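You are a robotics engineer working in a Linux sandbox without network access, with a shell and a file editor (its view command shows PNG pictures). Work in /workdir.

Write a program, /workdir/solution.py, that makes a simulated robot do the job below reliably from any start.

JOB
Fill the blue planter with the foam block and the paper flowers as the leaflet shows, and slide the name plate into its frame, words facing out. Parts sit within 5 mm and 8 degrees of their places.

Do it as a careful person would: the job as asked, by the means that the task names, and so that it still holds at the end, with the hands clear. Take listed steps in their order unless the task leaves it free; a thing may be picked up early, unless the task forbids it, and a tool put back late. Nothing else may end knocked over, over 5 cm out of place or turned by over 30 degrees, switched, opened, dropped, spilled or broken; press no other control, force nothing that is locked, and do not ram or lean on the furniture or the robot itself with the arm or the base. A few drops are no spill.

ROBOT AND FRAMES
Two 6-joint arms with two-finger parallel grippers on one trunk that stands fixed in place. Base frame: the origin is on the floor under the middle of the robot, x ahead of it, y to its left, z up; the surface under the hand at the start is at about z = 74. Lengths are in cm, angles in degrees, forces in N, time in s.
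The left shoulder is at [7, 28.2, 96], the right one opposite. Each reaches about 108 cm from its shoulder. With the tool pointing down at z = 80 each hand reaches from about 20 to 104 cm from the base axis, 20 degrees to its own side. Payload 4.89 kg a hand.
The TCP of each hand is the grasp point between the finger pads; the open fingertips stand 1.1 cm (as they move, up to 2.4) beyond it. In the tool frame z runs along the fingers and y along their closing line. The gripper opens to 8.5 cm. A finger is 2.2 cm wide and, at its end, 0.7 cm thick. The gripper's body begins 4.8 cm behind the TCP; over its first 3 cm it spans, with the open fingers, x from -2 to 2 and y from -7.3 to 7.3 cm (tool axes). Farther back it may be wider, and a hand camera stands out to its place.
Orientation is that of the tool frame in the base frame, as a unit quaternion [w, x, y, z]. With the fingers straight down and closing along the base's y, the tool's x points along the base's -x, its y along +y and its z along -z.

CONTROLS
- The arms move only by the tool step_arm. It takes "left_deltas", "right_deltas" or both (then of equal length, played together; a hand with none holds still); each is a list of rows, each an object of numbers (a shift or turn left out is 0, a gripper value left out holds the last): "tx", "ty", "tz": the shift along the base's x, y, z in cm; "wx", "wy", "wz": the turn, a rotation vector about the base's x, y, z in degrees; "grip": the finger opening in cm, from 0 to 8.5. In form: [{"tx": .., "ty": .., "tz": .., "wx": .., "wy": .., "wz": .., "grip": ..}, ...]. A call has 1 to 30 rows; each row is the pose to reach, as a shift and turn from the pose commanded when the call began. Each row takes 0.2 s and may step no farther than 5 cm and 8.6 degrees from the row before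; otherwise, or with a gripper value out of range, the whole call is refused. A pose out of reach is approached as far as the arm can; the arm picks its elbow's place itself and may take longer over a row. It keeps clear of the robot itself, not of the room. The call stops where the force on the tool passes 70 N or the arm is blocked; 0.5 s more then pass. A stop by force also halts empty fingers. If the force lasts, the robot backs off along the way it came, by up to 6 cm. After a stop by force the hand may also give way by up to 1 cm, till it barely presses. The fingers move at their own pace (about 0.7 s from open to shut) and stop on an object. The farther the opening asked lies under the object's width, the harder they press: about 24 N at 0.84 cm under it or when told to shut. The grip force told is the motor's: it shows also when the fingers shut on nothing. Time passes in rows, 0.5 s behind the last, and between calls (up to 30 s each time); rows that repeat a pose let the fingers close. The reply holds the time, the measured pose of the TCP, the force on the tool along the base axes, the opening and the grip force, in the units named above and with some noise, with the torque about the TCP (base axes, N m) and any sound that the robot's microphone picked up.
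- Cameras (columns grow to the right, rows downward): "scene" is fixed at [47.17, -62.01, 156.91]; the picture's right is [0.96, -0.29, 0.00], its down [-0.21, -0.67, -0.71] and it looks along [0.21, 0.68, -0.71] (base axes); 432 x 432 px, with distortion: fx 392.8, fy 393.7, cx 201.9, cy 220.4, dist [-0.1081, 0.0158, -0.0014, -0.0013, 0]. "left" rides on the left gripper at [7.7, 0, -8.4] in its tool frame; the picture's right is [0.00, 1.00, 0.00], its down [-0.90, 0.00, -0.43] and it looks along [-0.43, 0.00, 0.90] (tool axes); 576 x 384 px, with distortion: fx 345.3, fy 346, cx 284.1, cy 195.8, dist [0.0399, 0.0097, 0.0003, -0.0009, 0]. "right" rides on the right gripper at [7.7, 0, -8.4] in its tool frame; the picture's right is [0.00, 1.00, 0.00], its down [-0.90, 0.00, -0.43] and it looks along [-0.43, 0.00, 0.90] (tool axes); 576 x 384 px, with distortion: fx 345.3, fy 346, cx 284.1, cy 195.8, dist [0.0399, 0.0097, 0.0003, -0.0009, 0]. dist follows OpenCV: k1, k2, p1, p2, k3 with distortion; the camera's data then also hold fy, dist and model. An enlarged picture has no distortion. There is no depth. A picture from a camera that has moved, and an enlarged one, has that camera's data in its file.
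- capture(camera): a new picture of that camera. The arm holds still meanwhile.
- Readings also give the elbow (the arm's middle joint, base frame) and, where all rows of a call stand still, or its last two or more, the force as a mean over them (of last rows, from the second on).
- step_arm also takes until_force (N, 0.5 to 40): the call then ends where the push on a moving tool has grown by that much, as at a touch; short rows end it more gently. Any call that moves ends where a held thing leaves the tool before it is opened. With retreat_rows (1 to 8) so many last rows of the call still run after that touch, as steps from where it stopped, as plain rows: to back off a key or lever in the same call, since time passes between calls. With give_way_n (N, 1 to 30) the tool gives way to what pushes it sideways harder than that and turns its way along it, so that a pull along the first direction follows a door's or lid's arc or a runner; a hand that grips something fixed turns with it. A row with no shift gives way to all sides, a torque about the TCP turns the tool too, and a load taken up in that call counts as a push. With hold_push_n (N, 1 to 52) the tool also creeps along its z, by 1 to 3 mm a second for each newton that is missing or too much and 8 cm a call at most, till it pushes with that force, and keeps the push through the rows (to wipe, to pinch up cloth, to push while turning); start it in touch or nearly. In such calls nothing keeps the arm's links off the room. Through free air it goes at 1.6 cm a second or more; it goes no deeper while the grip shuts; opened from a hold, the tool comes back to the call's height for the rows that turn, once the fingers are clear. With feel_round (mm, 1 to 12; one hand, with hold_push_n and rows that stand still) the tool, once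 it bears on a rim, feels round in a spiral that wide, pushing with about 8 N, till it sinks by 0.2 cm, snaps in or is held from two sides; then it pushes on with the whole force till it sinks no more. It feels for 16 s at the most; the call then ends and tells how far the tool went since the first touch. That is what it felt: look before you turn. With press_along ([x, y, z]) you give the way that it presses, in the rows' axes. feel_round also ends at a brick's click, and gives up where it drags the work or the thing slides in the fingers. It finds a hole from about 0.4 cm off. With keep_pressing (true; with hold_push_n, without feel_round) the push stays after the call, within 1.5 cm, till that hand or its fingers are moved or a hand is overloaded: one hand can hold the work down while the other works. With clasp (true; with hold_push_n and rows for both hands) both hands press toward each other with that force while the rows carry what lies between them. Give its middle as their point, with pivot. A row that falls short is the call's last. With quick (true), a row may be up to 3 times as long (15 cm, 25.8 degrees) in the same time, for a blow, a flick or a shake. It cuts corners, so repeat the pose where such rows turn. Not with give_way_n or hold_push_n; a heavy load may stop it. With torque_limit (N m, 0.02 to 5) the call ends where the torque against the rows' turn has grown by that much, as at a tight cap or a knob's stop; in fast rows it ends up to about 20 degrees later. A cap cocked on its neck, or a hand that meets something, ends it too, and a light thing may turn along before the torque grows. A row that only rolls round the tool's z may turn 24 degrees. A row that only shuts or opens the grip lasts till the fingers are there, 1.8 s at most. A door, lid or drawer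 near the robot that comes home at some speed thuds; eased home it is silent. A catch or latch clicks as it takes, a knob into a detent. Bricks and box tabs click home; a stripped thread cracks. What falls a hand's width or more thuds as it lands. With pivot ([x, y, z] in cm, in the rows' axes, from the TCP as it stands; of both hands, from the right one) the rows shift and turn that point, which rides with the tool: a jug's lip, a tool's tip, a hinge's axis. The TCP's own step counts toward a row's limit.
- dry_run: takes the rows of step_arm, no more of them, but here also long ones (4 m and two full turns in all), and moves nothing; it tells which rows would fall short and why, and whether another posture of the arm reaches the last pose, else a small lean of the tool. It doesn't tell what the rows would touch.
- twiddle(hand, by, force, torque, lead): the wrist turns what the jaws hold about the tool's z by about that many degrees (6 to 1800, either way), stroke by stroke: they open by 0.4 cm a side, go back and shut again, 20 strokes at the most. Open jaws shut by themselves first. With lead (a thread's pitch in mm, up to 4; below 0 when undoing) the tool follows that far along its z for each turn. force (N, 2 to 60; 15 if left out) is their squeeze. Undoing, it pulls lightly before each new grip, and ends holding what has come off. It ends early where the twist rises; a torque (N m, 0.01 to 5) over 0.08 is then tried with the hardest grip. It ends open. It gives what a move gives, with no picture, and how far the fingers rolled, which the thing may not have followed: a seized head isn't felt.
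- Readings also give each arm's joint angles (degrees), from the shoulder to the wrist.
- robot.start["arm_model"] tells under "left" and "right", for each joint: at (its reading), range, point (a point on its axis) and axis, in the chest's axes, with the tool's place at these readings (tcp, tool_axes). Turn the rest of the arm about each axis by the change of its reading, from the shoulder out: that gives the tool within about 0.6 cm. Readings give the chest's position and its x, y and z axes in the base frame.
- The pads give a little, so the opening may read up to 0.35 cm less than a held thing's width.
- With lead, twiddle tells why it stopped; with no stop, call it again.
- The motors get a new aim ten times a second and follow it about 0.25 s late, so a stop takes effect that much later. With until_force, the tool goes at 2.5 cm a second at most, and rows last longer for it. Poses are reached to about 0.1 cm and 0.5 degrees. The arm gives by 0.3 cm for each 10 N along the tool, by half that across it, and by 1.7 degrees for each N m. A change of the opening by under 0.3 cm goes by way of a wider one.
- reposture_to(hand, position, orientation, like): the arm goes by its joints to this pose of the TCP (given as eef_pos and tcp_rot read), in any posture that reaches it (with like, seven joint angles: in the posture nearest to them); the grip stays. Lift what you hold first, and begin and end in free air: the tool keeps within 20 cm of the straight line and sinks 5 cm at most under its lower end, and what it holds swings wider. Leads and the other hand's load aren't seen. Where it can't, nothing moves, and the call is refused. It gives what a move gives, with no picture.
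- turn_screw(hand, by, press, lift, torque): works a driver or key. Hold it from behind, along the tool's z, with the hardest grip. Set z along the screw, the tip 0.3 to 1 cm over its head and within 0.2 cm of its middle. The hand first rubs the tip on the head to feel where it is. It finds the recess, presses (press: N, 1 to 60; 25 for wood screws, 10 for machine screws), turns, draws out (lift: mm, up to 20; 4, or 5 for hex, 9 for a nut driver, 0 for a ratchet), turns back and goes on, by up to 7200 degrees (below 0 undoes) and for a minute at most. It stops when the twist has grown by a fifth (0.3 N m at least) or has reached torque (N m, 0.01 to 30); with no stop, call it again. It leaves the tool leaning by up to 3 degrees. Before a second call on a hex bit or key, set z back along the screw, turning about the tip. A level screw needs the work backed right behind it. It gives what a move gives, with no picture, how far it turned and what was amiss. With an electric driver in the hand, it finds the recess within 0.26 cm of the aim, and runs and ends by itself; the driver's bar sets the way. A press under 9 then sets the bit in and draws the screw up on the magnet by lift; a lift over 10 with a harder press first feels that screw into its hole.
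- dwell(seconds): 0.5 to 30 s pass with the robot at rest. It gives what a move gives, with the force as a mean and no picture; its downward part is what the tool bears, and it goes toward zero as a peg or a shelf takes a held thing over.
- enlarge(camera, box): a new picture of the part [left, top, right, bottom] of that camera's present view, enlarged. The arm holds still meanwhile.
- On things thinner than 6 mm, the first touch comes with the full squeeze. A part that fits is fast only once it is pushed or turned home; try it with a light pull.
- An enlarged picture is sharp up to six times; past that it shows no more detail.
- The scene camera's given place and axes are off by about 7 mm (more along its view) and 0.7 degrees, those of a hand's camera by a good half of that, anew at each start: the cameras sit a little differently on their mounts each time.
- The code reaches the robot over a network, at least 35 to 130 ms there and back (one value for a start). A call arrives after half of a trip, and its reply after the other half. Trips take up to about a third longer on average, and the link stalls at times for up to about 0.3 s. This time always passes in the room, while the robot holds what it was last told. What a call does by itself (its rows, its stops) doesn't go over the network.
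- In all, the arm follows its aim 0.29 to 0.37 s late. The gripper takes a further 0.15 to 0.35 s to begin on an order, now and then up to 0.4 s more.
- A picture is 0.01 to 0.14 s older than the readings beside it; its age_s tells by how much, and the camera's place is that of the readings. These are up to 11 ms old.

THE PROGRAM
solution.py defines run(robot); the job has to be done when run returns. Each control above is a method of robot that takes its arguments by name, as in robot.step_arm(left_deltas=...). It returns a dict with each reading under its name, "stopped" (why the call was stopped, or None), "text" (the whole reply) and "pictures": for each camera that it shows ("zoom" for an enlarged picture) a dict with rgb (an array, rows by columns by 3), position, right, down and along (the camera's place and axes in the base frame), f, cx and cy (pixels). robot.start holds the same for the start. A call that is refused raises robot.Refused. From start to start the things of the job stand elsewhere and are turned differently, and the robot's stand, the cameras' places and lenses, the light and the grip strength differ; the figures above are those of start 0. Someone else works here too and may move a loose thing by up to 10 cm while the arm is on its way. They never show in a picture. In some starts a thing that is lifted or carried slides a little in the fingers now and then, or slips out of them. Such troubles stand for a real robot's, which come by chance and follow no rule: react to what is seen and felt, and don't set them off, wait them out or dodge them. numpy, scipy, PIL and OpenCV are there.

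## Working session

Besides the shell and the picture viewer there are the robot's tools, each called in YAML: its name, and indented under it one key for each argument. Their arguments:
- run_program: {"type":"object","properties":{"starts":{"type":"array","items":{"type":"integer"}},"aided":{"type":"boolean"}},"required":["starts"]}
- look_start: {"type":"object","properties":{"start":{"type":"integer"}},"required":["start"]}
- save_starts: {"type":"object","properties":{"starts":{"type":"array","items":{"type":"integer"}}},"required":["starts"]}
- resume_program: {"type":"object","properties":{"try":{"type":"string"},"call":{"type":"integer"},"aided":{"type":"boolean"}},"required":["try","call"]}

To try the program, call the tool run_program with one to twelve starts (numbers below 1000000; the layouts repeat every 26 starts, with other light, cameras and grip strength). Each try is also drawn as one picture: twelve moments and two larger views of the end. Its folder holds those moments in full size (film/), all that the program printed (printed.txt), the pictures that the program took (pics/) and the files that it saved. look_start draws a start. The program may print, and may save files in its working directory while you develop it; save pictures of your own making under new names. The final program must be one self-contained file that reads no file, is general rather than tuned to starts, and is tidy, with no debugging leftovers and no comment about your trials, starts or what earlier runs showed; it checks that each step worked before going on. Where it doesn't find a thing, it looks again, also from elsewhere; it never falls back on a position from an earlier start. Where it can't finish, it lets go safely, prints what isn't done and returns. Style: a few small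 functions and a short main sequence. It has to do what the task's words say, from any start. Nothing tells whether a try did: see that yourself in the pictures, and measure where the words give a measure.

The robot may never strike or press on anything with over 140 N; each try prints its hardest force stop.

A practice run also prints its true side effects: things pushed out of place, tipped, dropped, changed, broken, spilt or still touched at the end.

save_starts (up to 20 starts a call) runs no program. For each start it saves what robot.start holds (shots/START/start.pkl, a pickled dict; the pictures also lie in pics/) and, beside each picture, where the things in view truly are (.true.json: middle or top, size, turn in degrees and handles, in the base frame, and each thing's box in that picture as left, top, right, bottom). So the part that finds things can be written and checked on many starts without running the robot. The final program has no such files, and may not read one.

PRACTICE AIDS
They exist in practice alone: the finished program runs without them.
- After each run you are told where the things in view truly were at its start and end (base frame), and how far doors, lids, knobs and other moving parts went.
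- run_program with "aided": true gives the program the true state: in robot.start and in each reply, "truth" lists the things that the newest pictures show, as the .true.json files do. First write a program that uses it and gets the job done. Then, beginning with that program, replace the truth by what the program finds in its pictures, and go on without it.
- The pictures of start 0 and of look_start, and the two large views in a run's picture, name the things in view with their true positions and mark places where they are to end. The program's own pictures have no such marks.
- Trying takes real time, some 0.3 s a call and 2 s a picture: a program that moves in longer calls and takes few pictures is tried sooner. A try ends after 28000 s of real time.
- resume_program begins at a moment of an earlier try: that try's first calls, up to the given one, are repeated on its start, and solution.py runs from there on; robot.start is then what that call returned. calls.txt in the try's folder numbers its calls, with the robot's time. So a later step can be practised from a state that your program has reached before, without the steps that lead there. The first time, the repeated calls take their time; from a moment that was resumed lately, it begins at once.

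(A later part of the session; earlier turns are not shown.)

```bash
cd /workdir; cat dev/src/40_measuring.py dev/src/50_finding.py dev/src/55_scene.py
```

```text
# ---------------------------------------------------------------- measuring
#
# A "marks" function takes a picture, a thing's pose and a reach, and looks for the thing's
# features that far round where they should be. Each feature gives a point in the thing's
# frame, and a point and the normal of a plane in the room that it was seen to lie on.

UPRIGHT, ANY_WAY = np.array([1, 1, 1, 0, 0, 1]), np.array([1, 1, 1, 1, 1, 0])
ON_TABLE, BETWEEN_PADS = np.array([1, 1, 0, 0, 0, 1]), np.array([1, 0, 1, 0, 1, 0])
SIDEWAYS, IN_HOLE = np.array([0, 1, 1, 1, 0, 0]), np.array([0, 0, 1, 1, 1, 0])


def fit(pose, marks, pictures, free, reaches=(1.0, 0.6, 0.35, 0.2, 0.12)):
    """The pose that suits the marks best, and the marks that agree with it."""
    for reach in reaches:
        points, seen, normals = map(np.concatenate, zip(*(marks(p, pose, reach) for p in pictures)))

        def misses(step):
            off = dot(carry(pose @ nudge(step * free), points) - seen, normals)
            return np.r_[off, step * [0.02, 0.02, 0.02, 0.002, 0.002, 0.002]]

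        best = least_squares(misses, np.zeros(6), loss="cauchy", f_scale=reach / 4, max_nfev=20)
        pose = pose @ nudge(best.x * free)
    return pose, points[abs(best.fun[:-6]) < 0.07]


def edge_marks(picture, pose, points, tangents, colour, reach):
    """Marks for an outline that runs anticlockwise round an area of this colour."""
    there = carry(pose, points)
    outward = unit(np.cross(tangents @ pose[:3, :3].T, picture.eye - there))
    pixel = 1 / picture.scale(there.mean(0))
    step, lag = max(pixel / 2, 0.01), 3
    count = int(reach / step) + 1
    offsets = step * np.arange(-count - 2 * lag, count + 2 * lag + 1)
    line = there[:, None] + offsets[:, None] * outward[:, None]
    colours, labels = picture.colour_at(line), picture.label_at(line)
    contrast = length(colours[:, 2 * lag:] - colours[:, :-2 * lag])[:, lag:-lag]
    inside, outside = labels[:, :-4 * lag], labels[:, 4 * lag:]
    contrast = contrast * (outside != LABEL["unseen"])
    rows = np.arange(len(points))
    choice = (contrast * (inside == LABEL[colour]) * np.where(outside == inside, 0.4, 1)).argmax(1)
    near = abs(np.arange(contrast.shape[1]) - choice[:, None]) <= lag
    weight = near * np.maximum(contrast - 0.6 * contrast[rows, choice][:, None], 0)
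    offset = weight @ offsets[2 * lag:-2 * lag] / np.maximum(weight.sum(1), 1e-6)
    good = ((contrast[rows, choice] > 12) & (inside[rows, choice] == LABEL[colour])
            & (choice > 0) & (choice < 2 * count))
    return points[good], (there + offset[:, None] * outward)[good], outward[good]


def spot_marks(picture, points, seen):
    """Marks for single points, each seen on the ray through a point in the room."""
    points, seen = np.reshape(points, (-1, 3)), np.reshape(seen, (-1, 3))
    ray = frame(seen, seen - picture.eye, axis(picture.pose, 0))
    return np.vstack([points] * 2), np.vstack([seen] * 2), np.vstack([axis(ray, 0), axis(ray, 1)])


def rim_marks(picture, pose, reach):
    points, tangents = [], []
    for inset, (out, way) in product((0, WALL), ((X, Y), (Y, -X), (-X, -Y), (-Y, X))):
        half = abs(way @ PLANTER) / 2 - WALL - 0.3
        along = np.linspace(-half, half, 9 + int(half))[:, None]
        points.append(out * (PLANTER / 2 - inset) + along * way)
        tangents.append(np.tile(-way if inset else way, (len(along), 1)))
    return edge_marks(picture, pose, np.vstack(points), np.vstack(tangents), "blue", reach)


def hole_marks(picture, pose, reach):
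    step, half = 0.04, reach + 0.6
    ticks = np.arange(-half, half, step)
    patch = grid(ticks, ticks, [0.0])[:, :, 0]
    points, seen = [], []
    for hole in HOLES:
        there = carry(pose, hole + patch)
        shade, labels = picture.colour_at(there)[..., 1], picture.label_at(there)
        if np.mean(labels == LABEL["green"]) < 0.3:
            continue
        shade = shade / np.median(shade[labels == LABEL["green"]])
        blobs, count = ndimage.label(shade < 0.62)
        for index in range(1, count + 1):
            dark = patch[blobs == index]
            size = np.sqrt(len(dark) / np.pi) * step
            round_it = ndimage.binary_dilation(blobs == index, iterations=3)
            if (0.75 < size / HOLE_RADIUS < 1.25 and length(dark - dark.mean(0)).max() < 1.25 * size
                    and abs(dark).max() < half - 2 * step and labels[round_it].all()):
                weight = round_it * np.clip((0.8 - shade) / 0.35, 0, 1)
                points.append(hole)
                seen.append(np.tensordot(weight, there, 2) / weight.sum())
    return spot_marks(picture, points, seen)


def best_box(layer, step, size, yaws, border, wall=np.inf):
    """The score, middle cell and yaw of the box in which the layer stands out most from its border."""
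    half = int((size[0] / 2 + 2 * border) / step)
    ticks = np.arange(-half, half + 1) * step
    found = []
    for yaw in yaws:
        out = (abs(grid(ticks, ticks, [0])[:, :, 0] @ spin(Z, yaw)[:3, :2]) - np.array(size[:2]) / 2).max(-1)
        inside, around = (out < 0) & (out > -wall), (out > 0.14 * border) & (out < border)
        scores = cv2.filter2D(layer, -1, inside / inside.sum() - around / around.sum(), borderType=cv2.BORDER_CONSTANT)
        found.append((scores.max(), np.unravel_index(scores.argmax(), scores.shape), yaw))
    return max(found)


def print_marks(picture, pose, reach):
    """Marks for the two ends of the red line of words on the plate."""
    step, margin = 0.05, 2 * reach + 0.6
    patch = WORDS_AT + grid(np.arange(-3 - margin, 3 + margin, step), [0], np.arange(-margin, margin, step))[:, 0]
    red, green, blue = np.log(np.moveaxis(picture.colour_at(carry(pose, patch)) + 8, -1, 0))
    tints = [tint - np.percentile(tint[len(tint) // 4:-len(tint) // 4], 40) for tint in (red - green, red + blue - 2 * green)]
    ink = ndimage.grey_closing(np.clip(np.minimum(*tints) / 0.1 - 0.3, 0, 1), (7, 1))
    score, cell, slope = best_box(ink, step, WORDS, np.arange(-30, 31, 1.5) * min(reach, 1), 0.35)
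    ends = np.outer([-0.5, 0.5] if score > 0.35 else [], X) * WORDS[0]
    return spot_marks(picture, WORDS_AT + ends, carry(pose @ shift(patch[cell]) @ spin(Y, -slope), ends))


def plate_marks(picture, pose, reach):
    """Marks for the plate's words; at short reach, where they show, for the outline of its face."""
    words = print_marks(picture, pose, reach)
    if reach > 0.4 or len(words[0]) == 0:
        return words
    points, tangents = [], []
    for out, way in ((X, Z), (Z, -X), (-X, -Z), (-Z, X)):
        half = abs(way @ PLATE) / 2 - 0.3
        along = np.arange(-half, half, 0.25)[:, None]
        points.append((out - Y - Z) * PLATE / 2 + along * way)
        tangents.append(np.tile(way, (len(along), 1)))
    return edge_marks(picture, pose, np.vstack(points), np.vstack(tangents), "table", reach)


def flower_marks(flower, head_only=False):
    species = flower.species
    stem = [(s, STEM_RADIUS, side) for s in np.arange(0.6, species.bare_stem - 0.2, 0.3)
            for side in (90, -90)]
    stem += [(0.2, 0.2, side) for side in (165, 180, 195)]
    sides = range(75, 160, 10) if species is TULIP else range(4, 70, 8)
    head = [(*species.head, sign * side) for side in sides for sign in (1, -1)]
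    outlines = [(head, flower.head_colour)] + ([] if head_only else [(stem, "green")])

    def marks(picture, pose, reach):
        found = []
        for outline, colour in outlines:
            along, radius, side = np.array(outline).T
            centres = np.outer(along, Z)
            view = frame(centres, carry(inverse(pose), picture.eye[None]) - centres, Z) @ spin(Z, side)
            points = centres + radius[:, None] * axis(view, 0)
            found.append(edge_marks(picture, pose, points, axis(view, 1), colour, reach))
        return tuple(map(np.concatenate, zip(*found)))

    return marks


def measure(part, pictures, free, reaches=(1.0, 0.6, 0.35, 0.2, 0.12)):
    """Corrects the part's pose by the pictures, and tells whether they show it there."""
    if isinstance(part, Flower):
        marks, enough = flower_marks(part, head_only=free is IN_HOLE), 14
    else:
        marks, enough = {"planter": (rim_marks, 25), "foam": (hole_marks, 2), "plate": (plate_marks, 25)}[part.name]
    pose, agreeing = fit(part.pose, marks, pictures, free, reaches)
    note("measure", part, len(agreeing), "moved", np.r_[difference(np.eye(4), inverse(part.pose) @ pose)], "at", at(pose))
    if len(agreeing) >= enough:
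        part.pose = pose
    return len(agreeing) >= enough


def calibrate(cameras, pictures, foam):
    """Seats the cameras so that all their pictures agree on the foam's holes; gives its pose."""
    for reach in (1.3, 0.7, 0.3):
        sightings = []
        for picture in pictures:
            points, seen, _ = hole_marks(picture, foam, reach)
            sightings.append((picture, points, unit(carry(inverse(picture.pose), seen))))

        def misses(values):
            seats = {id(c): nudge(v) for c, v in zip(cameras, values[6:].reshape(-1, 6))}
            pose = foam @ nudge(values[:6] * UPRIGHT)
            off = [np.cross(carry(inverse(p.mount @ seats[id(p.camera)]) @ pose, points), rays).ravel()
                   for p, points, rays in sightings]
            return np.concatenate([*off, 0.01 * values])

        best = least_squares(misses, np.zeros(6 + 6 * len(cameras)), loss="soft_l1", f_scale=0.03)
        foam = foam @ nudge(best.x[:6] * UPRIGHT)
        for camera, values in zip(cameras, best.x[6:].reshape(-1, 6)):
            camera.seat = nudge(values)
    counts = [sum(len(points) for p, points, _ in sightings if p.camera is c) for c in cameras]
    return foam, counts, np.sqrt(np.mean(best.fun ** 2))
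# ---------------------------------------------------------------- finding things

class Votes:
    """For each small cell of the room over the table, how many pictures show each colour there."""

    STEP, SHAPE = 0.5, (170, 260, 44)

    def __init__(self, pictures, table):
        self.origin = np.array([30.0, -72.0, table])
        self.counts = np.zeros((len(LABEL), *self.SHAPE), np.uint8)
        for layer in range(self.SHAPE[2]):
            plane = shift(self.origin + layer * self.STEP * Z)
            labels = np.array([p.labels_on(plane, self.SHAPE[:2], self.STEP) for p in pictures])
            for label in LABEL.values():
                self.counts[label, :, :, layer] = np.sum(labels == label, 0)
        self.seen = len(pictures) - self.counts[LABEL["unseen"]]

    def count(self, *colours):
        return sum(self.counts[LABEL[colour]] for colour in colours)

    def share(self, *colours):
        return self.count(*colours) / (self.seen + np.float32(0.7))

    def place(self, cells):
        return self.origin + self.STEP * np.asarray(cells)

    def read(self, volume, points):
        cells = np.moveaxis((points - self.origin) / self.STEP, -1, 0)
        return ndimage.map_coordinates(volume, cells, order=1)

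    def cells_of(self, points):
        cells = np.round((points - self.origin) / self.STEP).astype(int)
        volume = np.zeros(self.SHAPE, bool)
        volume[tuple(np.clip(cells, 0, np.array(self.SHAPE) - 1).T)] = True
        return volume

    def peaks(self, volume, least, most):
        """The places of the highest peaks of the volume."""
        cells = np.argwhere((volume == ndimage.maximum_filter(volume, 9)) & (volume > least))
        return self.place(cells[np.argsort(-volume[tuple(cells.T)])[:most]])


def find_box(votes, colour, size, height, wall=np.inf):
    """The pose, up to a half turn, and the score of the best box with its top at that height."""
    layer = votes.share(colour)[:, :, round(height / votes.STEP)]
    score, cell, yaw = best_box(layer, votes.STEP, size, range(0, 180, 3), 1.5, wall)
    return frame(votes.place([*cell, height / votes.STEP]), Z, heading(yaw)), score


def either_way(pose, score):
    return max((pose, pose @ spin(Z, 180)), key=score)


def find_foam(votes, pictures, height):
    pose, score = find_box(votes, "green", FOAM, height)
    if score < 0.35:
        raise Trouble("the foam block is not to be seen")
    return either_way(pose, lambda way: sum(len(hole_marks(p, way, 1.0)[0]) for p in pictures))


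def find_planter(votes, pictures):
    pose = find_box(votes, "blue", PLANTER, PLANTER[2], wall=WALL + 0.1)[0]
    pose, rim = fit(pose, rim_marks, pictures, ON_TABLE)
    if len(rim) < 60:
        raise Trouble("the planter is not to be seen")
    posts = grid([-4.1, -3.8, 3.8, 4.1], [-3.7, -4.0], np.arange(-4, -0.4, 0.4)).reshape(2, -1, 3)
    brass = [LABEL[colour] for colour in YELLOWS]
    return either_way(pose, lambda way: sum(
        np.isin(p.label_at(carry(way, posts)), brass).sum(1).min() for p in pictures))


def hulls(mask, least):
    """The convex hulls of the mask's patches that have at least so many cells."""
    patches, count = ndimage.label(ndimage.binary_dilation(mask, iterations=3))
    for index in range(1, count + 1):
        cells = np.argwhere(mask & (patches == index))
        if len(cells) >= least:
            corners = cv2.convexHull(cells[:, ::-1].astype(np.int32))
            yield cv2.fillConvexPoly(np.zeros(mask.shape, np.uint8), corners, 1) > 0


def find_table(votes):
    bare = ndimage.binary_opening(votes.share("table")[:, :, 0] > 0.55, iterations=3)
    return max(hulls(bare, 1000), key=np.sum)


def find_leaflets(votes, table):
    """The heights of the leaflets, which lean away from the robot."""
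    paper, bare = (ndimage.gaussian_filter(votes.share(c)[:, :, 0], 1) for c in ("paper", "table"))
    sheets = ndimage.binary_opening((paper > 0.3) & (paper > 1.3 * bare), iterations=2)
    heights = np.zeros(table.shape)
    for base in hulls(sheets & table.any(0), 400):
        ramp = base * np.cumsum(base, 0) * votes.STEP * LEAFLET_SLOPE
        heights = np.maximum(heights, np.minimum(ramp, LEAFLET_HEIGHT))
    return heights


def likeness(flower, pictures):
    """How much the pictures look like the flower at its pose, from 0 to 1."""
    def share(points, colours, views):
        labels = np.array([p.label_at(points) for p in pictures]) * views[:, None]
        maybe_hidden = np.isin(labels, [LABEL["blue"], LABEL["wood"]]).sum() * ("blue" not in colours)
        return np.isin(labels, [LABEL[c] for c in colours]).sum(), np.count_nonzero(labels) - 0.7 * maybe_hidden

    along, radius = flower.species.head
    slant = np.array([angle(p.eye - flower.point(along), axis(flower.pose, 2)) for p in pictures])
    head = flower.point(along) + 0.55 * radius * np.vstack([np.eye(3), -np.eye(3)])
    stem = flower.point(np.arange(0.4, flower.species.green - 0.2, 0.3))
    tints = YELLOWS if flower.head_colour in YELLOWS else [flower.colour]
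    if flower.species is TULIP:
        counts = [share(stem, ["green"], slant > 25), share(head, tints, slant < 150)]
    else:
        calyx = carry(flower.pose, 0.55 * heading(np.arange(0, 360, 60)) + 5.5 * Z)
        front, back = share(head, tints, slant < 75), share(calyx, ["green"], slant > 95)
        counts = [share(stem, ["green"], slant > 55), np.add(front, back),
                  share(flower.point(np.r_[-1.0, -0.7, 7.5, 8.0]), set(COLOURS) - {"green"}, abs(slant - 90) < 40)]
    return np.prod([hits / (total + 2) for hits, total in counts])


def petal_colour(daisy, pictures):
    ring = carry(daisy.pose, 1.4 * heading(np.arange(0, 360, 10)) + 6.1 * Z)
    labels = np.array([p.label_at(ring) for p in pictures])
    return "pink" if np.sum(labels == LABEL["pink"]) > 0.15 * np.count_nonzero(labels) else "white"


def thin_green(votes, parts):
    """How much each cell looks like a stem, leaving out those at the points of known parts."""
    green = votes.share("green")
    thin = ndimage.gaussian_filter(green, 0.6) - ndimage.gaussian_filter(green, 1.8)
    return thin * ~ndimage.binary_dilation(votes.cells_of(parts), iterations=3)


def stem_way(votes, stems, origin, along):
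    """The direction in which the cells at these distances from the origin look most like a stem."""
    ways = heading(*grid(np.arange(0, 360, 3), np.arange(-90, 91, 3)).reshape(-1, 2).T)
    return ways[votes.read(stems, origin + along[:, None, None] * ways).mean(0).argmax()]


def guesses_from_heads(votes, stems, room, species, colour):
    along, radius = species.head
    blur = 0.55 * radius / votes.STEP
    heads = votes.share(*(YELLOWS if colour in YELLOWS else [colour]))
    heads = ndimage.gaussian_filter(heads, blur) - 0.8 * ndimage.gaussian_filter(heads, 2.2 * blur)
    for head in votes.peaks(heads * room, 0.13, 4 if species is TULIP else 10):
        way = stem_way(votes, stems, head, np.arange(0.5, species.green, 0.6) - along)
        yield Flower(species, colour, frame(head - along * way, way, Z + 0.01 * X))


def guesses_from_stems(votes, stems, room):
    """Daisies along short green sticks: the petals hide a daisy's middle from many sides."""
    ticks = np.arange(-7, 7, 0.2)
    for seed in votes.peaks(stems * room, 0.1, 14):
        way = stem_way(votes, stems, seed, np.arange(-2.5, 2.6, 0.5))
        profile = votes.read(stems, seed + np.outer(ticks, way))
        middle = seed + way * ticks[ndimage.uniform_filter1d(profile, 29, mode="constant").argmax()]
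        lying = heading(azimuth(way) + np.array([0, 180]), DAISY.slope)
        for way in lying if abs(way[2]) < 0.6 else [way * np.sign(way[2])]:
            yield Flower(DAISY, "gold", frame(middle - way * DAISY.green / 2, way, Z + 0.01 * X))


def confirmed(guesses, pictures):
    """The guessed flowers that the pictures bear out, each fitted to them, the best first."""
    found = []
    for flower in guesses:
        flower.pose = fit(flower.pose, flower_marks(flower), pictures, ANY_WAY)[0]
        if flower.species is DAISY:
            flower.colour = petal_colour(flower, pictures)
        found.append((likeness(flower, pictures), flower))
    return [flower for score, flower in sorted(found, key=lambda pair: -pair[0]) if score > 0.3]


def find_clutter(votes, table, parts):
    """The heights of the blocks and of other people's things; parts are points on the job's own."""
    level = votes.STEP * np.arange(votes.SHAPE[2])
    wood = (votes.share("wood") > 0.42) & (votes.share("table") < 0.2) & (level <= BLOCK_HEIGHT)
    blocks = np.logical_and.accumulate(wood[:, :, 1:], 2).sum(2) * votes.STEP
    blocks = ndimage.median_filter(blocks, 3)
    taken = ndimage.binary_dilation(votes.cells_of(parts).any(2), iterations=3)
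    foreign = ndimage.binary_erosion(table, iterations=2) & ~taken
    foreign &= ndimage.binary_opening(votes.share("table")[:, :, 0] < 0.15) & (votes.seen[:, :, 0] > 1)
    bright = ndimage.uniform_filter(votes.share("paper"), (3, 3, 1)) > 0.4
    tall = (bright * level * (level < 12)).max(2)
    rest = np.where(tall > BLOCK_HEIGHT, tall + 4, np.where(blocks > 0, 0, 2))
    return np.maximum(blocks, foreign * rest)


def relief(votes, heights):
    """Points over the tops and sides of a map of heights."""
    level = np.arange(0, heights.max() + votes.STEP, votes.STEP)
    top, foot = heights[..., None], ndimage.minimum_filter(heights, 3)[..., None]
    return votes.place(np.argwhere((top > 0) & (level < top + 0.25) & (level > foot - 0.26)))
class Scene:
    """Where everything is, as a set of pictures shows it."""

    def __init__(self, pictures, table):
        votes = Votes(pictures, table)
        top = find_table(votes)
        leaflets = find_leaflets(votes, top)
        self.table = table
        ground = ndimage.binary_erosion(top, iterations=3)[..., None]
        self.ground, self.edge = (votes.place(np.argwhere(cells)) for cells in (ground, top[..., None] & ~ground))
        self.planter = Box("planter", PLANTER, find_planter(votes, pictures))
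        self.foam = Box("foam", FOAM, self.planter.pose @ FOAM_HOME)
        self.block = Box("block", PLATE_BLOCK, find_box(votes, "wood", PLATE_BLOCK, PLATE_BLOCK[2])[0])
        self.plate = Box("plate", PLATE, self.block.pose @ PLATE_IN_BLOCK)
        self.planted, self.loose, self.clutter = {}, [], np.empty((0, 3))
        self.find_filling(votes, pictures)
        self.find_loose(votes, pictures, leaflets)
        heights = find_clutter(votes, top & (leaflets == 0), self.points())
        clutter = relief(votes, np.maximum(leaflets, heights))
        self.clutter = clutter[length(self.block.outside(clutter)[:, :2]) > 1.2]

    def find_filling(self, votes, pictures):
        """Finds the foam block, in the planter or not, and the flowers that stand in it."""
        top = carry(self.foam.pose, grid(np.arange(-10, 11), [-2, -1, 0, 1, 2], [0]).reshape(-1, 3))
        if votes.read(votes.share("green"), top).mean() < 0.35:
            self.foam.pose = find_foam(votes, pictures, FOAM[2])
        else:
            flowers = [Flower(species, colour, np.eye(4)) for species, colour, _ in PLAN]
            self.planted = {i: flower for i, flower in enumerate(flowers) if self.stands_in(flower, i, pictures)}
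        if not self.planted:
            self.foam.pose = fit(self.foam.pose, hole_marks, pictures, UPRIGHT, (1.0, 0.3))[0]

    def find_loose(self, votes, pictures, leaflets):
        level = votes.STEP * np.arange(votes.SHAPE[2])
        room = (leaflets < 1)[..., None] & (level > 0)
        stems = thin_green(votes, self.foam.skin())
        for _, colour, _ in PLAN[:4]:
            self.admit(confirmed(guesses_from_heads(votes, stems, room, TULIP, colour), pictures))
        room &= level < 11
        stems = thin_green(votes, np.vstack([part.skin() for part in (self.foam, *self.flowers())]))
        self.admit(confirmed([*guesses_from_heads(votes, stems, room, DAISY, "gold"),
                              *guesses_from_stems(votes, stems, room)], pictures))

    def admit(self, flowers):
        for flower in flowers:
            stem = flower.point(np.linspace(0, flower.species.green, 8))
            apart = all(cKDTree(other.balls()[:, :3]).query(stem)[0].mean() > 1.5 for other in self.flowers())
            wanted = sum(colour == flower.colour for _, colour, _ in PLAN)
            resting = flower.skin()[:, 2].min() < self.table + 7
            if apart and resting and sum(other.colour == flower.colour for other in self.flowers()) < wanted:
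                flower.settle(self.table)
                self.loose.append(flower)

    def flowers(self):
        return [*self.planted.values(), *self.loose]

    def points(self, without=()):
        parts = [self.planter, self.foam, self.block, self.plate, *self.flowers()]
        return np.vstack([self.clutter, *(part.skin() for part in parts if part not in without)])

    def home(self, index):
        """The pose of the flower that stands in this hole, with its x axis toward the front."""
        return self.foam.pose @ shift(HOLES[index] - HOLE_DEPTH * Z) @ spin(Z, -90)

    def stands_in(self, flower, index, pictures):
        """Whether the pictures show the flower at the bottom of this hole."""
        flower.pose = self.home(index)
        return (measure(flower, pictures, IN_HOLE) and sits_at(flower.pose, self.home(index), 0.45)
                and (flower.species is TULIP or petal_colour(flower, pictures) == flower.colour))

    def foam_is_home(self):
        return sits_at(self.foam.pose, self.planter.pose @ FOAM_HOME)

    def plate_is_home(self):
        return sits_at(self.plate.pose, self.planter.pose @ PLATE_HOME)

    def faces_away(self):
        return axis(self.planter.pose, 1)[0] < 0.3 and not self.contents()

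    def bouquet(self):
        """Points over the planter as it will be when it is full."""
        pose = self.planter.pose @ spin(Z, 180 * self.faces_away())
        flowers = [Flower(species, colour, pose @ FOAM_HOME @ shift(hole - HOLE_DEPTH * Z)) for species, colour, hole in PLAN]
        return np.vstack([part.skin() for part in (self.planter, Box("plate", PLATE, pose @ PLATE_HOME), *flowers)])

    def contents(self):
        """The parts that stand in the planter and move with it."""
        boxes = [box for box, home in ((self.foam, self.foam_is_home()), (self.plate, self.plate_is_home())) if home]
        return [*boxes, *self.planted.values()]

    def undone(self):
        steps = [("name plate", self.plate_is_home()), ("foam block", self.foam_is_home())]
        steps += [(f"{colour} {species.name}", i in self.planted) for i, (species, colour, _) in enumerate(PLAN)]
        return [name for name, done in steps if not done]
```

```bash
cd /workdir; cat dev/src/60_moving.py dev/src/70_survey.py; cat dev/off.py dev/calls.py dev/show.py dev/top.py
```

```text
# ---------------------------------------------------------------- moving and looking

ROW_KEYS = ("tx", "ty", "tz", "wx", "wy", "wz")
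WIDE_OPEN, HIGH = 8.5, 108.0


def parking(hand):
    return tool_pose(hand, [40, 48 * SIDE[hand], HIGH], -Z, 0)


def line(a, b, step):
    """Poses from a to b in a straight line."""
    way, twist = difference(a, b)
    t = np.linspace(0, 1, int(max(length(way) / step, length(twist) / min(8 * step, 5))) + 2)[1:, None]
    poses = turn(t * twist) @ a
    poses[:, :3, 3] = at(a) + t * way
    return poses


class Arms:
    """The robot's readings, its plain moves and its cameras."""

    def __init__(self, robot):
        self.robot, self.reading = robot, robot.start
        self.cameras = {hand: Camera() for hand in SIDE}
        self.aim = {hand: self.pose(hand) for hand in SIDE}
        self.held = {}      # for a hand that holds a part: that part

    def pose(self, hand):
        pose = shift(self.reading[f"{hand}_eef_pos"])
        pose[:3, :3] = Rotation.from_quat(np.roll(self.reading[f"{hand}_tcp_rot"], -1)).as_matrix()
        return pose

    def gap(self, hand):
        return self.reading[f"{hand}_finger_gap"]

    def hold(self, hand):
        """The pose of the tool in the frame of the part that it holds."""
        return inverse(self.held[hand].pose) @ self.pose(hand)

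    def load(self, hand):
        return moved(inverse(self.pose(hand)), self.held[hand].balls()) if hand in self.held else None

    def balls(self, hand, pose=None):
        pose = self.pose(hand) if pose is None else pose
        return np.column_stack(body_balls(hand, pose, self.gap(hand), self.load(hand))[:2])

    def step(self, hand, rows, **options):
        before = self.pose(hand)
        self.reading = self.robot.step_arm(**{f"{hand}_deltas": rows}, **options)
        if hand in self.held:
            self.held[hand].pose = self.pose(hand) @ inverse(before) @ self.held[hand].pose
            if "left the tool" in str(self.reading["stopped"]) or self.gap(hand) < 0.08:
                self.aim[hand] = self.pose(hand)
                raise Trouble(f"the {self.held.pop(hand)} slipped out of the fingers")

    def follow(self, hand, poses, **options):
        """Runs through the poses, and tells whether the hand got to the end."""
        poses = np.concatenate([poses, poses[-1:]])
        for part in np.array_split(poses, (len(poses) - 1) // 30 + 1):
            rows = np.hstack(difference(self.aim[hand], part)).tolist()
            self.step(hand, [dict(zip(ROW_KEYS, row)) for row in rows], **options)
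            miss, twist = difference(part[-1], self.pose(hand))
            if self.reading["stopped"] or length(miss) > 0.8 or length(twist) > 3:
                self.aim[hand] = self.pose(hand)
                return False
            self.aim[hand] = shift(0.25 * miss) @ part[-1]
        return True

    def slide(self, hand, goal, step=1.0, **options):
        return self.follow(hand, line(self.aim[hand], goal, step), **options)

    def grip(self, hand, opening):
        self.held.pop(hand, None)
        if abs(self.gap(hand) - opening) > 0.1:
            self.step(hand, [{"grip": float(opening)}] * 2)

    def picture(self, hand, points=None):
        """A new picture of the hand's camera, enlarged round the points if there are any."""
        if points is None:
            data = self.robot.capture(camera=hand)["pictures"][hand]
            return Picture(data, self.cameras[hand], moved(self.pose(hand), gripper_balls(self.gap(hand))))
        lens = self.robot.start["pictures"][hand]
        local = carry(inverse(self.pose(hand) @ CAMERA @ self.cameras[hand].seat), points)
        depth = np.maximum(local[:, 2:], 3)
        pixels = lens["f"] * local[:, :2] / depth + [lens["cx"], lens["cy"]]
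        whole = np.array(lens["rgb"].shape[1::-1])
        half = (np.ptp(pixels, axis=0) / 2 + 2.5 * lens["f"] / depth.min()) / whole
        half = np.clip(half.max(), 0.1, 0.5) * whole
        centre = np.clip((pixels.min(0) + pixels.max(0)) / 2, half, whole - half)
        box = np.r_[centre - half, centre + half].round().astype(int).tolist()
        return Picture(self.robot.enlarge(camera=hand, box=box)["pictures"]["zoom"], self.cameras[hand], [])


class Rig(Arms):
    """Arms that find their way through the scene."""

    scene = table = move = None

    def obstacles(self, without=()):
        return cKDTree(self.scene.points([*without, *self.held.values()]) if self.scene else np.zeros((1, 3)))

    def room(self, hand, poses, gap, obstacles, other, load=None, slack=0):
        """How much room hand, arm and load have at each pose; less than none if out of reach.

        other holds balls over the other arm; with slack, the obstacles count as so much smaller.
        """
        centres, radii, able = body_balls(hand, poses, gap, load)
        centres, room = centres[able], np.full(able.shape, -9.0)
        spare = centres[..., 2] - radii - (self.scene.table if self.scene else TABLE_GUESS) + 0.3
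        for i, radius in enumerate(1.1 * radii):
            near = obstacles.query(centres[:, i], distance_upper_bound=radius + 3)[0]
            spare[:, i] = np.minimum(spare[:, i], near - radius + slack)
        for ball in other:
            spare = np.minimum(spare, length(centres - ball[:3]) - radii - ball[3] - 1)
        room[able] = np.minimum(spare.min(-1), 3)
        return room

    def routes(self, hand, goal):
        """Ways to the goal, the plain ones first."""
        def raised(pose, height):
            for blend in (0, 0.3, 0.6, 1):
                place = at(pose) + blend * 0.3 * (at(parking(hand)) - at(pose))
                stop = tool_pose(hand, [*place[:2], max(place[2], height)],
                                 axis(pose, 2) * (1 - blend) - Z * blend, wrist_roll(hand, pose))
                if arm_balls(hand, stop)[1]:
                    break
            return stop

        start = self.aim[hand]
        yield [start, goal]
        for height in (HIGH - 20, HIGH - 12, HIGH - 4, HIGH + 2):
            yield [start, raised(start, height), raised(goal, height), goal]
        random = np.random.default_rng(0)
        for _ in range(60):
            place = random.uniform([35, -30, HIGH - 15], [70, 50, HIGH + 8]) * [1, SIDE[hand], 1]
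            middle = tool_pose(hand, place, -Z, wrist_roll(hand, (start, goal)[random.integers(2)]))
            ends = [raised(shift(random.uniform([-8, -5, 0], [2, 5, 0])) @ pose @ shift(-Z * random.uniform(0, 6)),
                           random.uniform(HIGH - 25, HIGH)) for pose in (start, goal)]
            yield [start, ends[0], middle, ends[1], goal]

    def way(self, hand, goal, other, tries):
        """Poses that lead to the goal through free air, or None."""
        obstacles = self.obstacles()
        for stops in islice(self.routes(hand, goal), tries):
            poses = np.concatenate([[self.aim[hand]], sweep(hand, stops)])
            room = self.room(hand, poses, self.gap(hand), obstacles, other, self.load(hand))
            enough = np.full(len(poses), 1.5)
            travelled = np.r_[0, np.cumsum(length(np.diff(at(poses), axis=0)))]
            for end, distance in ((room[0], travelled), (room[-1], travelled[-1] - travelled)):
                enough = np.minimum(enough, np.clip(end, -1, 0.6 * abs(end)) - 0.1 + np.maximum(distance - 3, 0) * 0.15)
            if np.all(room[1:] >= enough[1:]) and room[-1] > -0.3:
                return np.concatenate([poses[1:], [goal]])

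    def go(self, hand, goal, alone=False):
        """Brings the hand to the goal; the other hand makes way if it has to and is empty."""
        other = OTHER[hand]
        stays = alone or other in self.held or self.is_parked(other)
        poses = self.way(hand, goal, self.balls(other), 65 if stays else 5)
        if poses is None and not stays:
            self.park(other)
            poses = self.way(hand, goal, self.balls(other), 65)
        if poses is None:
            raise Trouble(f"there is no free way for the {hand} arm")
        if not self.follow(hand, poses):
            raise Trouble(f"the {hand} arm was held up: {self.reading['stopped']}")

    def is_parked(self, hand):
        return length(at(self.pose(hand)) - at(parking(hand))) < 2

    def park(self, hand):
        if not self.is_parked(hand):
            self.go(hand, parking(hand), alone=True)

    def viewpoint(self, hand, targets, ways, distance, without, other):
        """The cost and pose for the hand to see the targets, as nearly as can be from one of the ways."""
        sides = heading(*grid(np.arange(0, 360, 10), np.arange(24, 90, 8)).reshape(-1, 2).T)
        cost = angle(sides[:, None], np.reshape(ways, (-1, 3))).min(1)
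        sides, cost = sides[cost < 65], cost[cost < 65]
        eyes = (targets.min(0) + targets.max(0)) / 2 + distance * sides
        sight = targets + np.linspace(0.05, 0.9, 30)[:, None, None, None] * (eyes[:, None] - targets)
        hidden = self.obstacles(without).query(sight, distance_upper_bound=0.6)[0] < 0.6
        if OTHER[hand] in self.held:
            for *centre, radius in zip(*body_balls(OTHER[hand], self.pose(OTHER[hand]), self.gap(OTHER[hand]))[:2]):
                hidden |= length(sight - centre[0]) < radius
        cost += 120 * hidden.any(0).mean(-1)
        poses = frame(eyes, -sides, X)[:, None] @ spin(Z, np.arange(0, 360, 30)) @ inverse(CAMERA)
        local = carry(inverse(poses @ CAMERA), targets)
        beyond = (abs(local[..., :2] / local[..., 2:] + [0, 0.08]) > [0.72, 0.42]).any(-1).mean(-1)
        cost = (cost[:, None] + 100 * beyond + 0.1 * angle(axis(poses, 2), -Z)
                + 0.04 * abs(wrist_roll(hand, poses) - wrist_roll(hand, self.aim[hand])))
        cost[self.room(hand, poses, WIDE_OPEN, self.obstacles(), other) < 2] = np.inf
        return cost.min(), poses.reshape(-1, 4, 4)[cost.argmin()]

    def face(self, targets, ways, distance=26, without=(), hands=SIDE, clear_of=None):
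        """Brings the empty hand that sees the targets best to its viewpoint, and names it.

        clear_of is a pose that the other hand is about to take.
        """
        views = {}
        for hand in (hand for hand in hands if hand not in self.held):
            other = OTHER[hand]
            stops = [self.pose(other) if other in self.held else parking(other)]
            balls = np.vstack([self.balls(other, pose) for pose in stops + [clear_of] * (clear_of is not None)])
            views[hand] = self.viewpoint(hand, targets, ways, distance, without, balls)
        hand = min(views, key=lambda h: views[h][0] + 0.2 * length(at(views[h][1]) - at(self.pose(h))))
        if views[hand][0] == np.inf:
            raise Trouble("there is no place to look from")
        self.go(hand, views[hand][1])
        self.grip(hand, WIDE_OPEN)
        return hand

    def look(self, targets, ways, distance=26, without=()):
        return self.picture(self.face(targets, ways, distance, without), targets)
# ---------------------------------------------------------------- the survey

TABLE_GUESS = 74.0
# Where a hand looks from: x, y to its own side, the camera's side, and the tool's lean along x and y.
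LOOKOUTS = [(50, 34, 180, 0, 0), (50, 6, 180, 0.2, 0), (68, -4, 90, 0, -0.35),
            (72, 14, 270, 0, 0), (90, 22, 90, 0.45, 0), (78, 40, 90, 0, -0.1)]
PRINT = WORDS_AT + [3 * X, -3 * X, 1.5 * Z]


def overview(rig, hand, offset):
    side, pictures = SIDE[hand], []
    rig.park(OTHER[hand])
    rig.grip(hand, WIDE_OPEN)
    for x, y, camera, lean_x, lean_y in LOOKOUTS:
        rig.go(hand, frame(offset + [x, side * y - 4, HIGH], np.array([lean_x, side * lean_y, -1]),
                           heading(side * camera)))
        pictures.append(rig.picture(hand))
    if rig.cameras[hand].gains is None:
        rig.cameras[hand].balance(pictures)
    return pictures


def first_survey(rig, pictures):
    """Calibrates the cameras on the foam's holes, from afar and then from close by."""
    cameras = list(rig.cameras.values())
    foam = find_foam(Votes(pictures, TABLE_GUESS), pictures, FOAM[2])
    foam = calibrate(cameras, pictures, foam)[0]
    rig.scene = Scene(pictures, at(foam)[2] - FOAM[2])
    for hand in ("right", "left"):
        for way, distance in ((heading(-120, 45), 28), (Z, 21), (heading(120, 45), 28)):
            pictures.append(rig.picture(rig.face(carry(foam, HOLES), way, distance, hands=[hand])))
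    foam, counts, error = calibrate(cameras, pictures, foam)
    note("calibrated", counts, round(error, 3), at(foam))
    if min(counts) < 30 or error > 0.03:
        raise Trouble("the cameras do not agree")
    rig.table = at(foam)[2] - FOAM[2]


def see_plate(rig, pose):
    """Looks for the plate's print round this pose, and tells whether it is there."""
    plate = rig.scene.plate
    guess = Box(plate.name, PLATE, pose)
    ways = heading(azimuth(-axis(pose, 1)) + np.array([-30, 30]), 40)
    pictures = [rig.look(carry(pose, PRINT), way, without=[plate]) for way in ways]
    found = measure(guess, pictures, UPRIGHT)
    if found:
        plate.pose = guess.pose
    return found


def front_views(rig):
    """Two pictures of all that is to stand in the foam."""
    home = rig.scene.planter.pose @ FOAM_HOME
    targets = carry(home, grid([-9, 9], [0], [1, 13]).reshape(-1, 3))
    ways = heading(azimuth(-axis(home, 1)) + np.array([-30, 30]), 38)
    return [rig.look(targets, way, 34, rig.scene.flowers()) for way in ways]


def survey(rig, number):
    """Looks over the whole table, each time from somewhat different places."""
    offset = 2.5 * heading(140 * number) * (number > 0)
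    pictures = [picture for hand in SIDE for picture in overview(rig, hand, offset)]
    if rig.table is None:
        first_survey(rig, pictures)
    fitted = rig.scene.plate_is_home()
    if rig.scene.foam_is_home():
        pictures += front_views(rig)
    scene = rig.scene = Scene(pictures, rig.table)
    note("scene", round(scene.table, 2), "planter", at(scene.planter.pose), round(azimuth(axis(scene.planter.pose, 0)), 1), "foam", at(scene.foam.pose), list(scene.planted))
    note("loose", *[f"{f} {f.point(9 if f.species is TULIP else 3.65).round(1)}" for f in scene.loose])
    if fitted:
        see_plate(rig, scene.planter.pose @ PLATE_HOME)
import sys,glob; sys.path.insert(0,'/workdir/dev')
for f in sorted(glob.glob('/workdir/dev/src/*.py')): exec(compile(open(f).read(),f,'exec'))
from util import *
from mont import mont
import time
def load(run,cams=None,files=None):
    cams=cams or {h:Camera() for h in SIDE}; P=[]
    for f in files or sorted(glob.glob(f'{run}/pics/*.png')):
        h=f[:-4].split('_')[-1]
        if h not in SIDE or '/000_' in f: continue
        d=pic(f); T=frame(d['position'],d['along'],d['right'])@inverse(CAMERA); b=gripper_balls(8.5); b[:,:3]=carry(T,b[:,:3])
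        p=Picture(d,cams[h],b); p.hand=h; p.name=f; P.append(p)
    for h in SIDE:
        if cams[h].gains is None: cams[h].balance([p for p in P if p.hand==h])
    return P,cams
PAL=np.array([(0,0,0),(90,90,90),(255,255,170),(255,255,255),(40,90,140),(0,170,0),(255,120,0),(200,130,255),(0,0,255),(0,130,255),(0,150,170),(0,255,255),(200,0,140)],'u1')
def note(*a): print(*a)
def recorded(run):
    C=pickle.load(open(run+'/calls.pkl','rb')); files=[f for f in sorted(glob.glob(run+'/pics/*.png'),key=lambda f:int(f.split('/')[-1].split('_')[0])) if '/000_' not in f]; it=iter(files)
    for n,k,r in C:
        for p in r['pictures'].values(): p['file']=next(it)
    return C
def rgb(p):
    if 'rgb' not in p: p['rgb']=np.ascontiguousarray(cv2.imread(p['file'])[...,::-1])
    return p
class End(Exception): pass
class Replay:
    Refused=ValueError
    def __init__(s,run,stop=None): s.start=pickle.load(open(run+'/start.pkl','rb')); s.C=recorded(run); s.n=0; s.stop=stop or len(s.C)
    def __getattr__(s,name):
        def call(**k):
            if s.n>=s.stop: raise End()
            n,k0,r=s.C[s.n]; s.n+=1
            if n!=name: raise End(f'diverged at {s.n}')
            for p in r['pictures'].values(): rgb(p)
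            if 'left_eef_pos' in r: s.last=r
            return r
        return call
def replay(run,stop=None):
    """runs the try's own program on its recorded replies; gives its globals and the frames where it ended"""
    import traceback
    src=open(run+'/solution.py').read(); src=src[:src.index('import pickle, time\nLOG')]; G={'note':lambda *a:0,'pickle':type('P',(),{'dump':staticmethod(lambda *a:0)}),'open':lambda *a:0,'__name__':'__main__'}
    exec(compile(src,'sol','exec'),G)
    try: G['run'](Replay(run,stop)); return G,{}
    except Exception as e:
        fr={f.f_code.co_name:f.f_locals for f,_ in traceback.walk_tb(e.__traceback__)}; print('ended:',repr(e),list(fr)); return G,fr
def pictures(run,cams,a=0,b=None):
    st=pickle.load(open(run+'/start.pkl','rb')); P=[]
    for i,(n,k,r) in enumerate(recorded(run),1):
        if 'left_eef_pos' in r: st=r
        if r['pictures'] and i>=a and (b is None or i<=b):
            h=k['camera']; A=Arms(type('R',(),{'start':st})); p=Picture(rgb(list(r['pictures'].values())[0]),cams[h],A.balls(h)[:len(gripper_balls(0))]); p.hand=h; p.n=i; P.append(p)
    return P
def surveyed(run):
    cams={h:Camera() for h in SIDE}; P=pictures(run,cams,0,70)[:18]
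    for h in SIDE: cams[h].balance([p for p in P[:12] if p.hand==h])
    foam=find_foam(Votes(P[:12],74.),P,5.2); foam,cn,rms=calibrate(list(cams.values()),P,foam)
    return cams,P,Scene(P,at(foam)[2]-5.2)

DEBUG=True
def old_surveyed(st):
    P,cams=load(f'runs/008_start{st}')
    foam=find_foam(Votes(P,74.),P,5.2); foam,cn,rms=calibrate(list(cams.values()),P,foam)
    print('foam z',at(foam)[2],rms); return cams,P,Scene(P,at(foam)[2]-5.2)
def judge(S,T):
    out=[]
    for t in T:
        if 'crepe' in t['name']:
            c=np.array(t['centre']); sp=TULIP if 'tulip' in t['name'] else DAISY
            fs=[f for f in S.flowers() if f.species is sp and f.colour==t['name'].split()[0]]
            if not fs: out.append(t['name']+' MISSING'); continue
            d=min(length(f.point(9 if sp is TULIP else 3.65)-c) for f in fs); out.append(f"{t['name'][0]}{sp.name[0]} {d:.2f}")
    return out
def measures(run,stop=None):
    """replays a try and keeps the arguments of its measure calls"""
    src=open(run+'/solution.py').read(); src=src[:src.index('import pickle, time\nLOG')]
    import types,copy; M=types.ModuleType('sol'); sys.modules['sol']=M; G=M.__dict__; G.update(note=lambda *a:0,print=lambda *a:0)
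    exec(compile(src,'sol','exec'),G); R=Replay(run,stop); out=[]; m=G['measure']
    def spy(part,pictures,free,*a,**k):
        e=dict(n=R.n,name=str(part),pose=part.pose.copy(),pictures=list(pictures),free=free,part=copy.copy(part),tool={h:G['Arms'].pose(type('A',(),{'reading':R.last}),h) for h in SIDE}); r=m(part,pictures,free,*a,**k); e.update(ok=r,after=part.pose.copy()); out.append(e); return r
    G['measure']=spy
    try: G['run'](R)
    except End as e: print('ended',R.n,e)
    return out
import pickle,sys,numpy as np
C=pickle.load(open(sys.argv[1]+'/calls.pkl','rb')); a,b=int(sys.argv[2]),int(sys.argv[3])
for i,(n,k,r) in list(enumerate(C,1))[(a-1 if a>0 else a):(b if b else None)]:
    if n!='step_arm': print(i,n,k); continue
    h='left' if 'left_deltas' in k else 'right'; R=k[h+'_deltas']
    print(i,h,len(R),[round(v,2) for v in R[-1].values()],{a:b for a,b in k.items() if 'deltas' not in a} or '','->',r[h+'_eef_pos'],'gap',r[h+'_finger_gap'],'F',r[h+'_wrist_force'],(r['stopped'] or '')[:40],*([r[h+'_joint angles'],r[h+'_tcp_rot']] if len(sys.argv)>4 else []))
import sys; exec(open('/workdir/dev/off.py').read())
run=sys.argv[1]; C=recorded(run); fs=[]
for a in sys.argv[4:]:
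    lo,hi=(list(map(int,a.split('-')))*2)[:2] if '-' not in a else map(int,a.split('-'))
    for i in range(lo,hi+1):
        for p in C[i-1][2]['pictures'].values():
            im=cv2.imread(p['file']); im=cv2.resize(im,(576,384),interpolation=cv2.INTER_AREA); cv2.putText(im,f"{i} {C[i-1][1]['camera']}",(4,16),0,.55,(0,0,255),2); fs.append(im)
mont(fs,int(sys.argv[2]),w=int(sys.argv[3]))
def topview(S,extra=None,k=7):
    im=np.full((int(85*k),int(125*k),3),40,'u1')
    def px(P): return np.c_[(58-P[:,1])*k,(118-P[:,0])*k].astype(int)
    for u in px(S.ground[::3]): cv2.circle(im,tuple(u.tolist()),2,(90,90,90),-1)
    C=S.clutter[np.argsort(S.clutter[:,2])]; col=cv2.applyColorMap(np.clip((C[:,2]-S.table)*18,0,255).astype('u1')[:,None],cv2.COLORMAP_JET)[:,0]
    for u,c in zip(px(C),col): cv2.circle(im,tuple(u.tolist()),2,c.tolist(),-1)
    cs={'planter':(255,200,150),'foam':(0,140,0),'block':(60,120,170),'plate':(255,255,255),'red':(0,0,255),'yellow':(0,255,255),'purple':(200,0,140),'orange':(0,130,255),'white':(255,255,255),'pink':(200,130,255)}
    for p in [S.planter,S.foam,S.block,S.plate,*S.flowers()]:
        for u in px(p.skin()): cv2.circle(im,tuple(u.tolist()),0,cs[getattr(p,'name',None) or p.colour],-1)
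    if extra is not None:
        for b in extra: cv2.circle(im,tuple(px(b[None,:3])[0].tolist()),int(b[3]*k),(255,255,255),1)
    return im
```

```bash
cd /workdir; head -40 runs/015_start74/log.txt | cut -c1-220; python dev/calls.py runs/015_start74 50 66
```

```text
[50] calibrated [76, 60] 0.009 [70.22  8.66 79.21]
[50] scene 74.01 planter [84.69  8.6  78.61] 89.8 foam [70.22  8.66 79.21] []
[50] loose red tulip [85.2 38.6 75.1] yellow tulip [90.6 30.1 75.2] purple tulip [61.2 29.4 75.2] orange tulip [79.3 16.8 80.8] white daisy [ 98.9 -19.1  75.2] pink daisy [ 64.3 -20.8  75.3] white daisy [ 79.9 -27.   75.
[50] undone ['name plate', 'foam block', 'red tulip', 'yellow tulip', 'purple tulip', 'orange tulip', 'white daisy', 'pink daisy', 'white daisy']
[50] pick orange tulip left -3.15 tool z [-0.34  0.12 -0.93] grasp [1.83 0.   4.46] [-0.98  0.    0.17]
[53] measure orange tulip 51 moved [ 0.   -0.   -0.04  0.08  0.   -0.  ] at [72.04 19.47 85.47]
[57] gap 0.61 [ 0.01 -0.02  0.05]
[63]   robot: None ['heard: thud, thud']
[64] pick planter left 0.36 tool z [ 0.  0. -1.] grasp [ 0.    0.   -0.52] [ 0.  0. -1.]
[68] measure planter 90 moved [ 0.07 -0.02  0.    0.    0.    0.07] at [84.71  8.66 78.61]
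[72] gap 6.83 [-0.05 -0.02  0.06]
[83] measure plate 89 moved [ 0.23  0.21 -0.16  0.    0.    0.8 ] at [65.31 -9.05 78.95]
[83] pick plate left 2.06 tool z [ 0.  0. -1.] grasp [0.   0.   1.08] [ 0.  0. -1.]
[90] gap 0.28 [-0.04  0.05 -0.05]
[95] measure planter 145 moved [ 0.1  -0.09  0.    0.   -0.   -0.26] at [84.64  8.4  78.68]
[96] measure plate 58 moved [ 0.04  0.    0.31 -0.   -0.22  0.  ] at [78.19  8.49 87.2 ]
[99] ease True 24 [ 0.08 -0.04 -0.03] [0.6, 0.1, -0.2]
[103] measure planter 159 moved [ 0.15  0.06 -0.   -0.    0.    0.02] at [84.69  8.25 78.68]
[104] measure plate 105 moved [ 0.17  0.    0.12  0.   -1.05  0.  ] at [81.08  8.1  80.01]
[104] pick foam left 1.34 tool z [ 0.  0. -1.] grasp [0.   0.   0.74] [ 0.  0. -1.]
[108] measure foam 14 moved [ 0.04  0.    0.    0.    0.   -0.01] at [70.21  8.69 79.21]
[112] gap 5.23 [-0.03 -0.03  0.14]
[118] measure planter 82 moved [-0.03  0.01 -0.    0.    0.    0.01] at [84.7   8.28 78.68]
[119] measure foam 10 moved [ 0.12  0.   -0.09 -0.   -0.14  0.  ] at [76.69  8.22 88.93]
[122] ease True 28 [-0.04 -0.08 -0.  ] [0.0, -0.1, -0.9]
[126] measure planter 76 moved [ 0.18  0.2   0.    0.   -0.   -0.55] at [84.9   8.09 78.68]
[127] measure foam 42 moved [ 0.   -0.01 -0.09  0.02  0.03  0.49] at [84.89  8.09 79.99]
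[127] pick red tulip left 0.85 tool z [-0.01  0.43 -0.9 ] grasp [2.02 0.   5.66] [-0.86  0.   -0.52]
[133] measure red tulip 47 moved [ 0.   -0.04  0.1   0.09 -0.    0.  ] at [85.25 47.48 74.27]
[137] gap 0.61 [-0.04  0.06 -0.02]
[146] measure planter 51 moved [ 0.05  0.02 -0.   -0.    0.    0.14] at [84.92  8.04 78.68]
[146] measure red tulip 61 moved [-0.51  0.   -0.1  -0.58  2.17  0.01] at [79.89 16.08 82.08]
[146] measure foam 10 moved [-0.04 -0.01  0.    0.    0.    0.  ] at [84.9   8.09 79.99]
[149] ease True 13 [-0.11 -0.07  0.02] [-0.5, -0.2, 0.1]
[156] measure red tulip 24 moved [ 0.   -0.   -0.05  0.91  0.89  0.  ] at [86.23 16.18 76.73]
[156] pick yellow tulip left 0.73 tool z [-0.05 -0.42 -0.91] grasp [2.02 0.   5.66] [-0.86  0.   -0.52]
[160] measure yellow tulip 51 moved [-0.    0.06 -0.04  0.16 -0.   -0.  ] at [89.75 21.13 74.25]
[164] gap 0.61 [ 0.03  0.11 -0.  ]
[172] measure planter 82 moved [ 0.   -0.02 -0.   -0.   -0.    0.41] at [84.9   8.04 78.68]
[172] measure yellow tulip 48 moved [ 0.11  0.06 -0.    0.1  -0.7  -0.03] at [79.29 10.71 82.26]
50 capture {'camera': 'left'}
51 left 2 [1.98]  -> [65.93, 16.58, 94.28] gap 1.96 F [0.5, -0.1, -0.1] 
52 left 18 [13.33, 0.31, -2.11, 26.46, 27.6, 32.22]  -> [79.31, 16.89, 92.19] gap 1.96 F [-0.1, 0.4, 0.0] 
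53 enlarge {'camera': 'left', 'box': [70, 59, 507, 350]}
54 left 2 [-0.04, 0.01, 0.01, 0.04, -0.01, 0.07]  -> [79.3, 16.89, 92.21] gap 1.96 F [0.3, -0.7, 0.1] 
55 left 16 [-2.4, 0.84, -6.53, -0.0, 0.0, 0.0] {'until_force': 4} -> [76.86, 17.8, 85.62] gap 1.96 F [0.1, -0.3, 0.7] 
56 left 6 [-0.34, 0.1, -0.92, 0.0, 0.0, 0.0] {'until_force': 4} -> [76.52, 17.84, 84.76] gap 1.96 F [-1.1, 0.3, 0.1] 
57 left 2 [0.0]  -> [76.52, 17.84, 84.77] gap 0.61 F [0.3, -0.3, 1.6] 
58 left 15 [0.0, 0.0, 8.0, 0.0, 0.0, 0.0]  -> [76.46, 17.92, 92.73] gap 0.61 F [0.7, 0.1, 0.2] 
59 left 22 [-3.89, 14.56, -4.26, 31.87, -10.89, 100.43]  -> [72.7, 32.34, 88.46] gap 0.61 F [-0.2, 0.5, -0.9] 
60 left 21 [-3.38, 12.59, -3.68, 24.74, -4.07, 89.64]  -> [69.2, 45.04, 84.78] gap 0.61 F [0.8, 0.2, -0.5] 
61 left 15 [0.01, -0.01, -7.0, 0.0, -0.0, -0.0] {'until_force': 4} -> [69.2, 44.96, 77.81] gap 0.61 F [-1.2, -0.9, -0.5] 
62 left 7 [0.01, 0.01, -1.01, 0.0, 0.0, 0.0] {'until_force': 4} -> [69.24, 45.02, 76.84] gap 0.61 F [-0.2, -0.5, 0.1] 
63 left 2 [1.98]  -> [69.24, 45.02, 76.84] gap 2.02 F [-0.1, -0.6, -0.3] 
64 left 15 [2.21, 0.0, 7.69, 0.0, 0.0, 0.0]  -> [71.54, 45.05, 84.49] gap 2.02 F [-0.4, -0.3, -0.1] 
65 left 2 [8.5]  -> [71.54, 45.05, 84.48] gap 8.51 F [-0.4, -0.1, 0.6] 
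66 left 30 [6.95, -19.17, 0.84, -29.21, -3.52, -139.95]  -> [78.44, 25.81, 85.35] gap 8.51 F [-0.1, 0.7, -1.6] 
```

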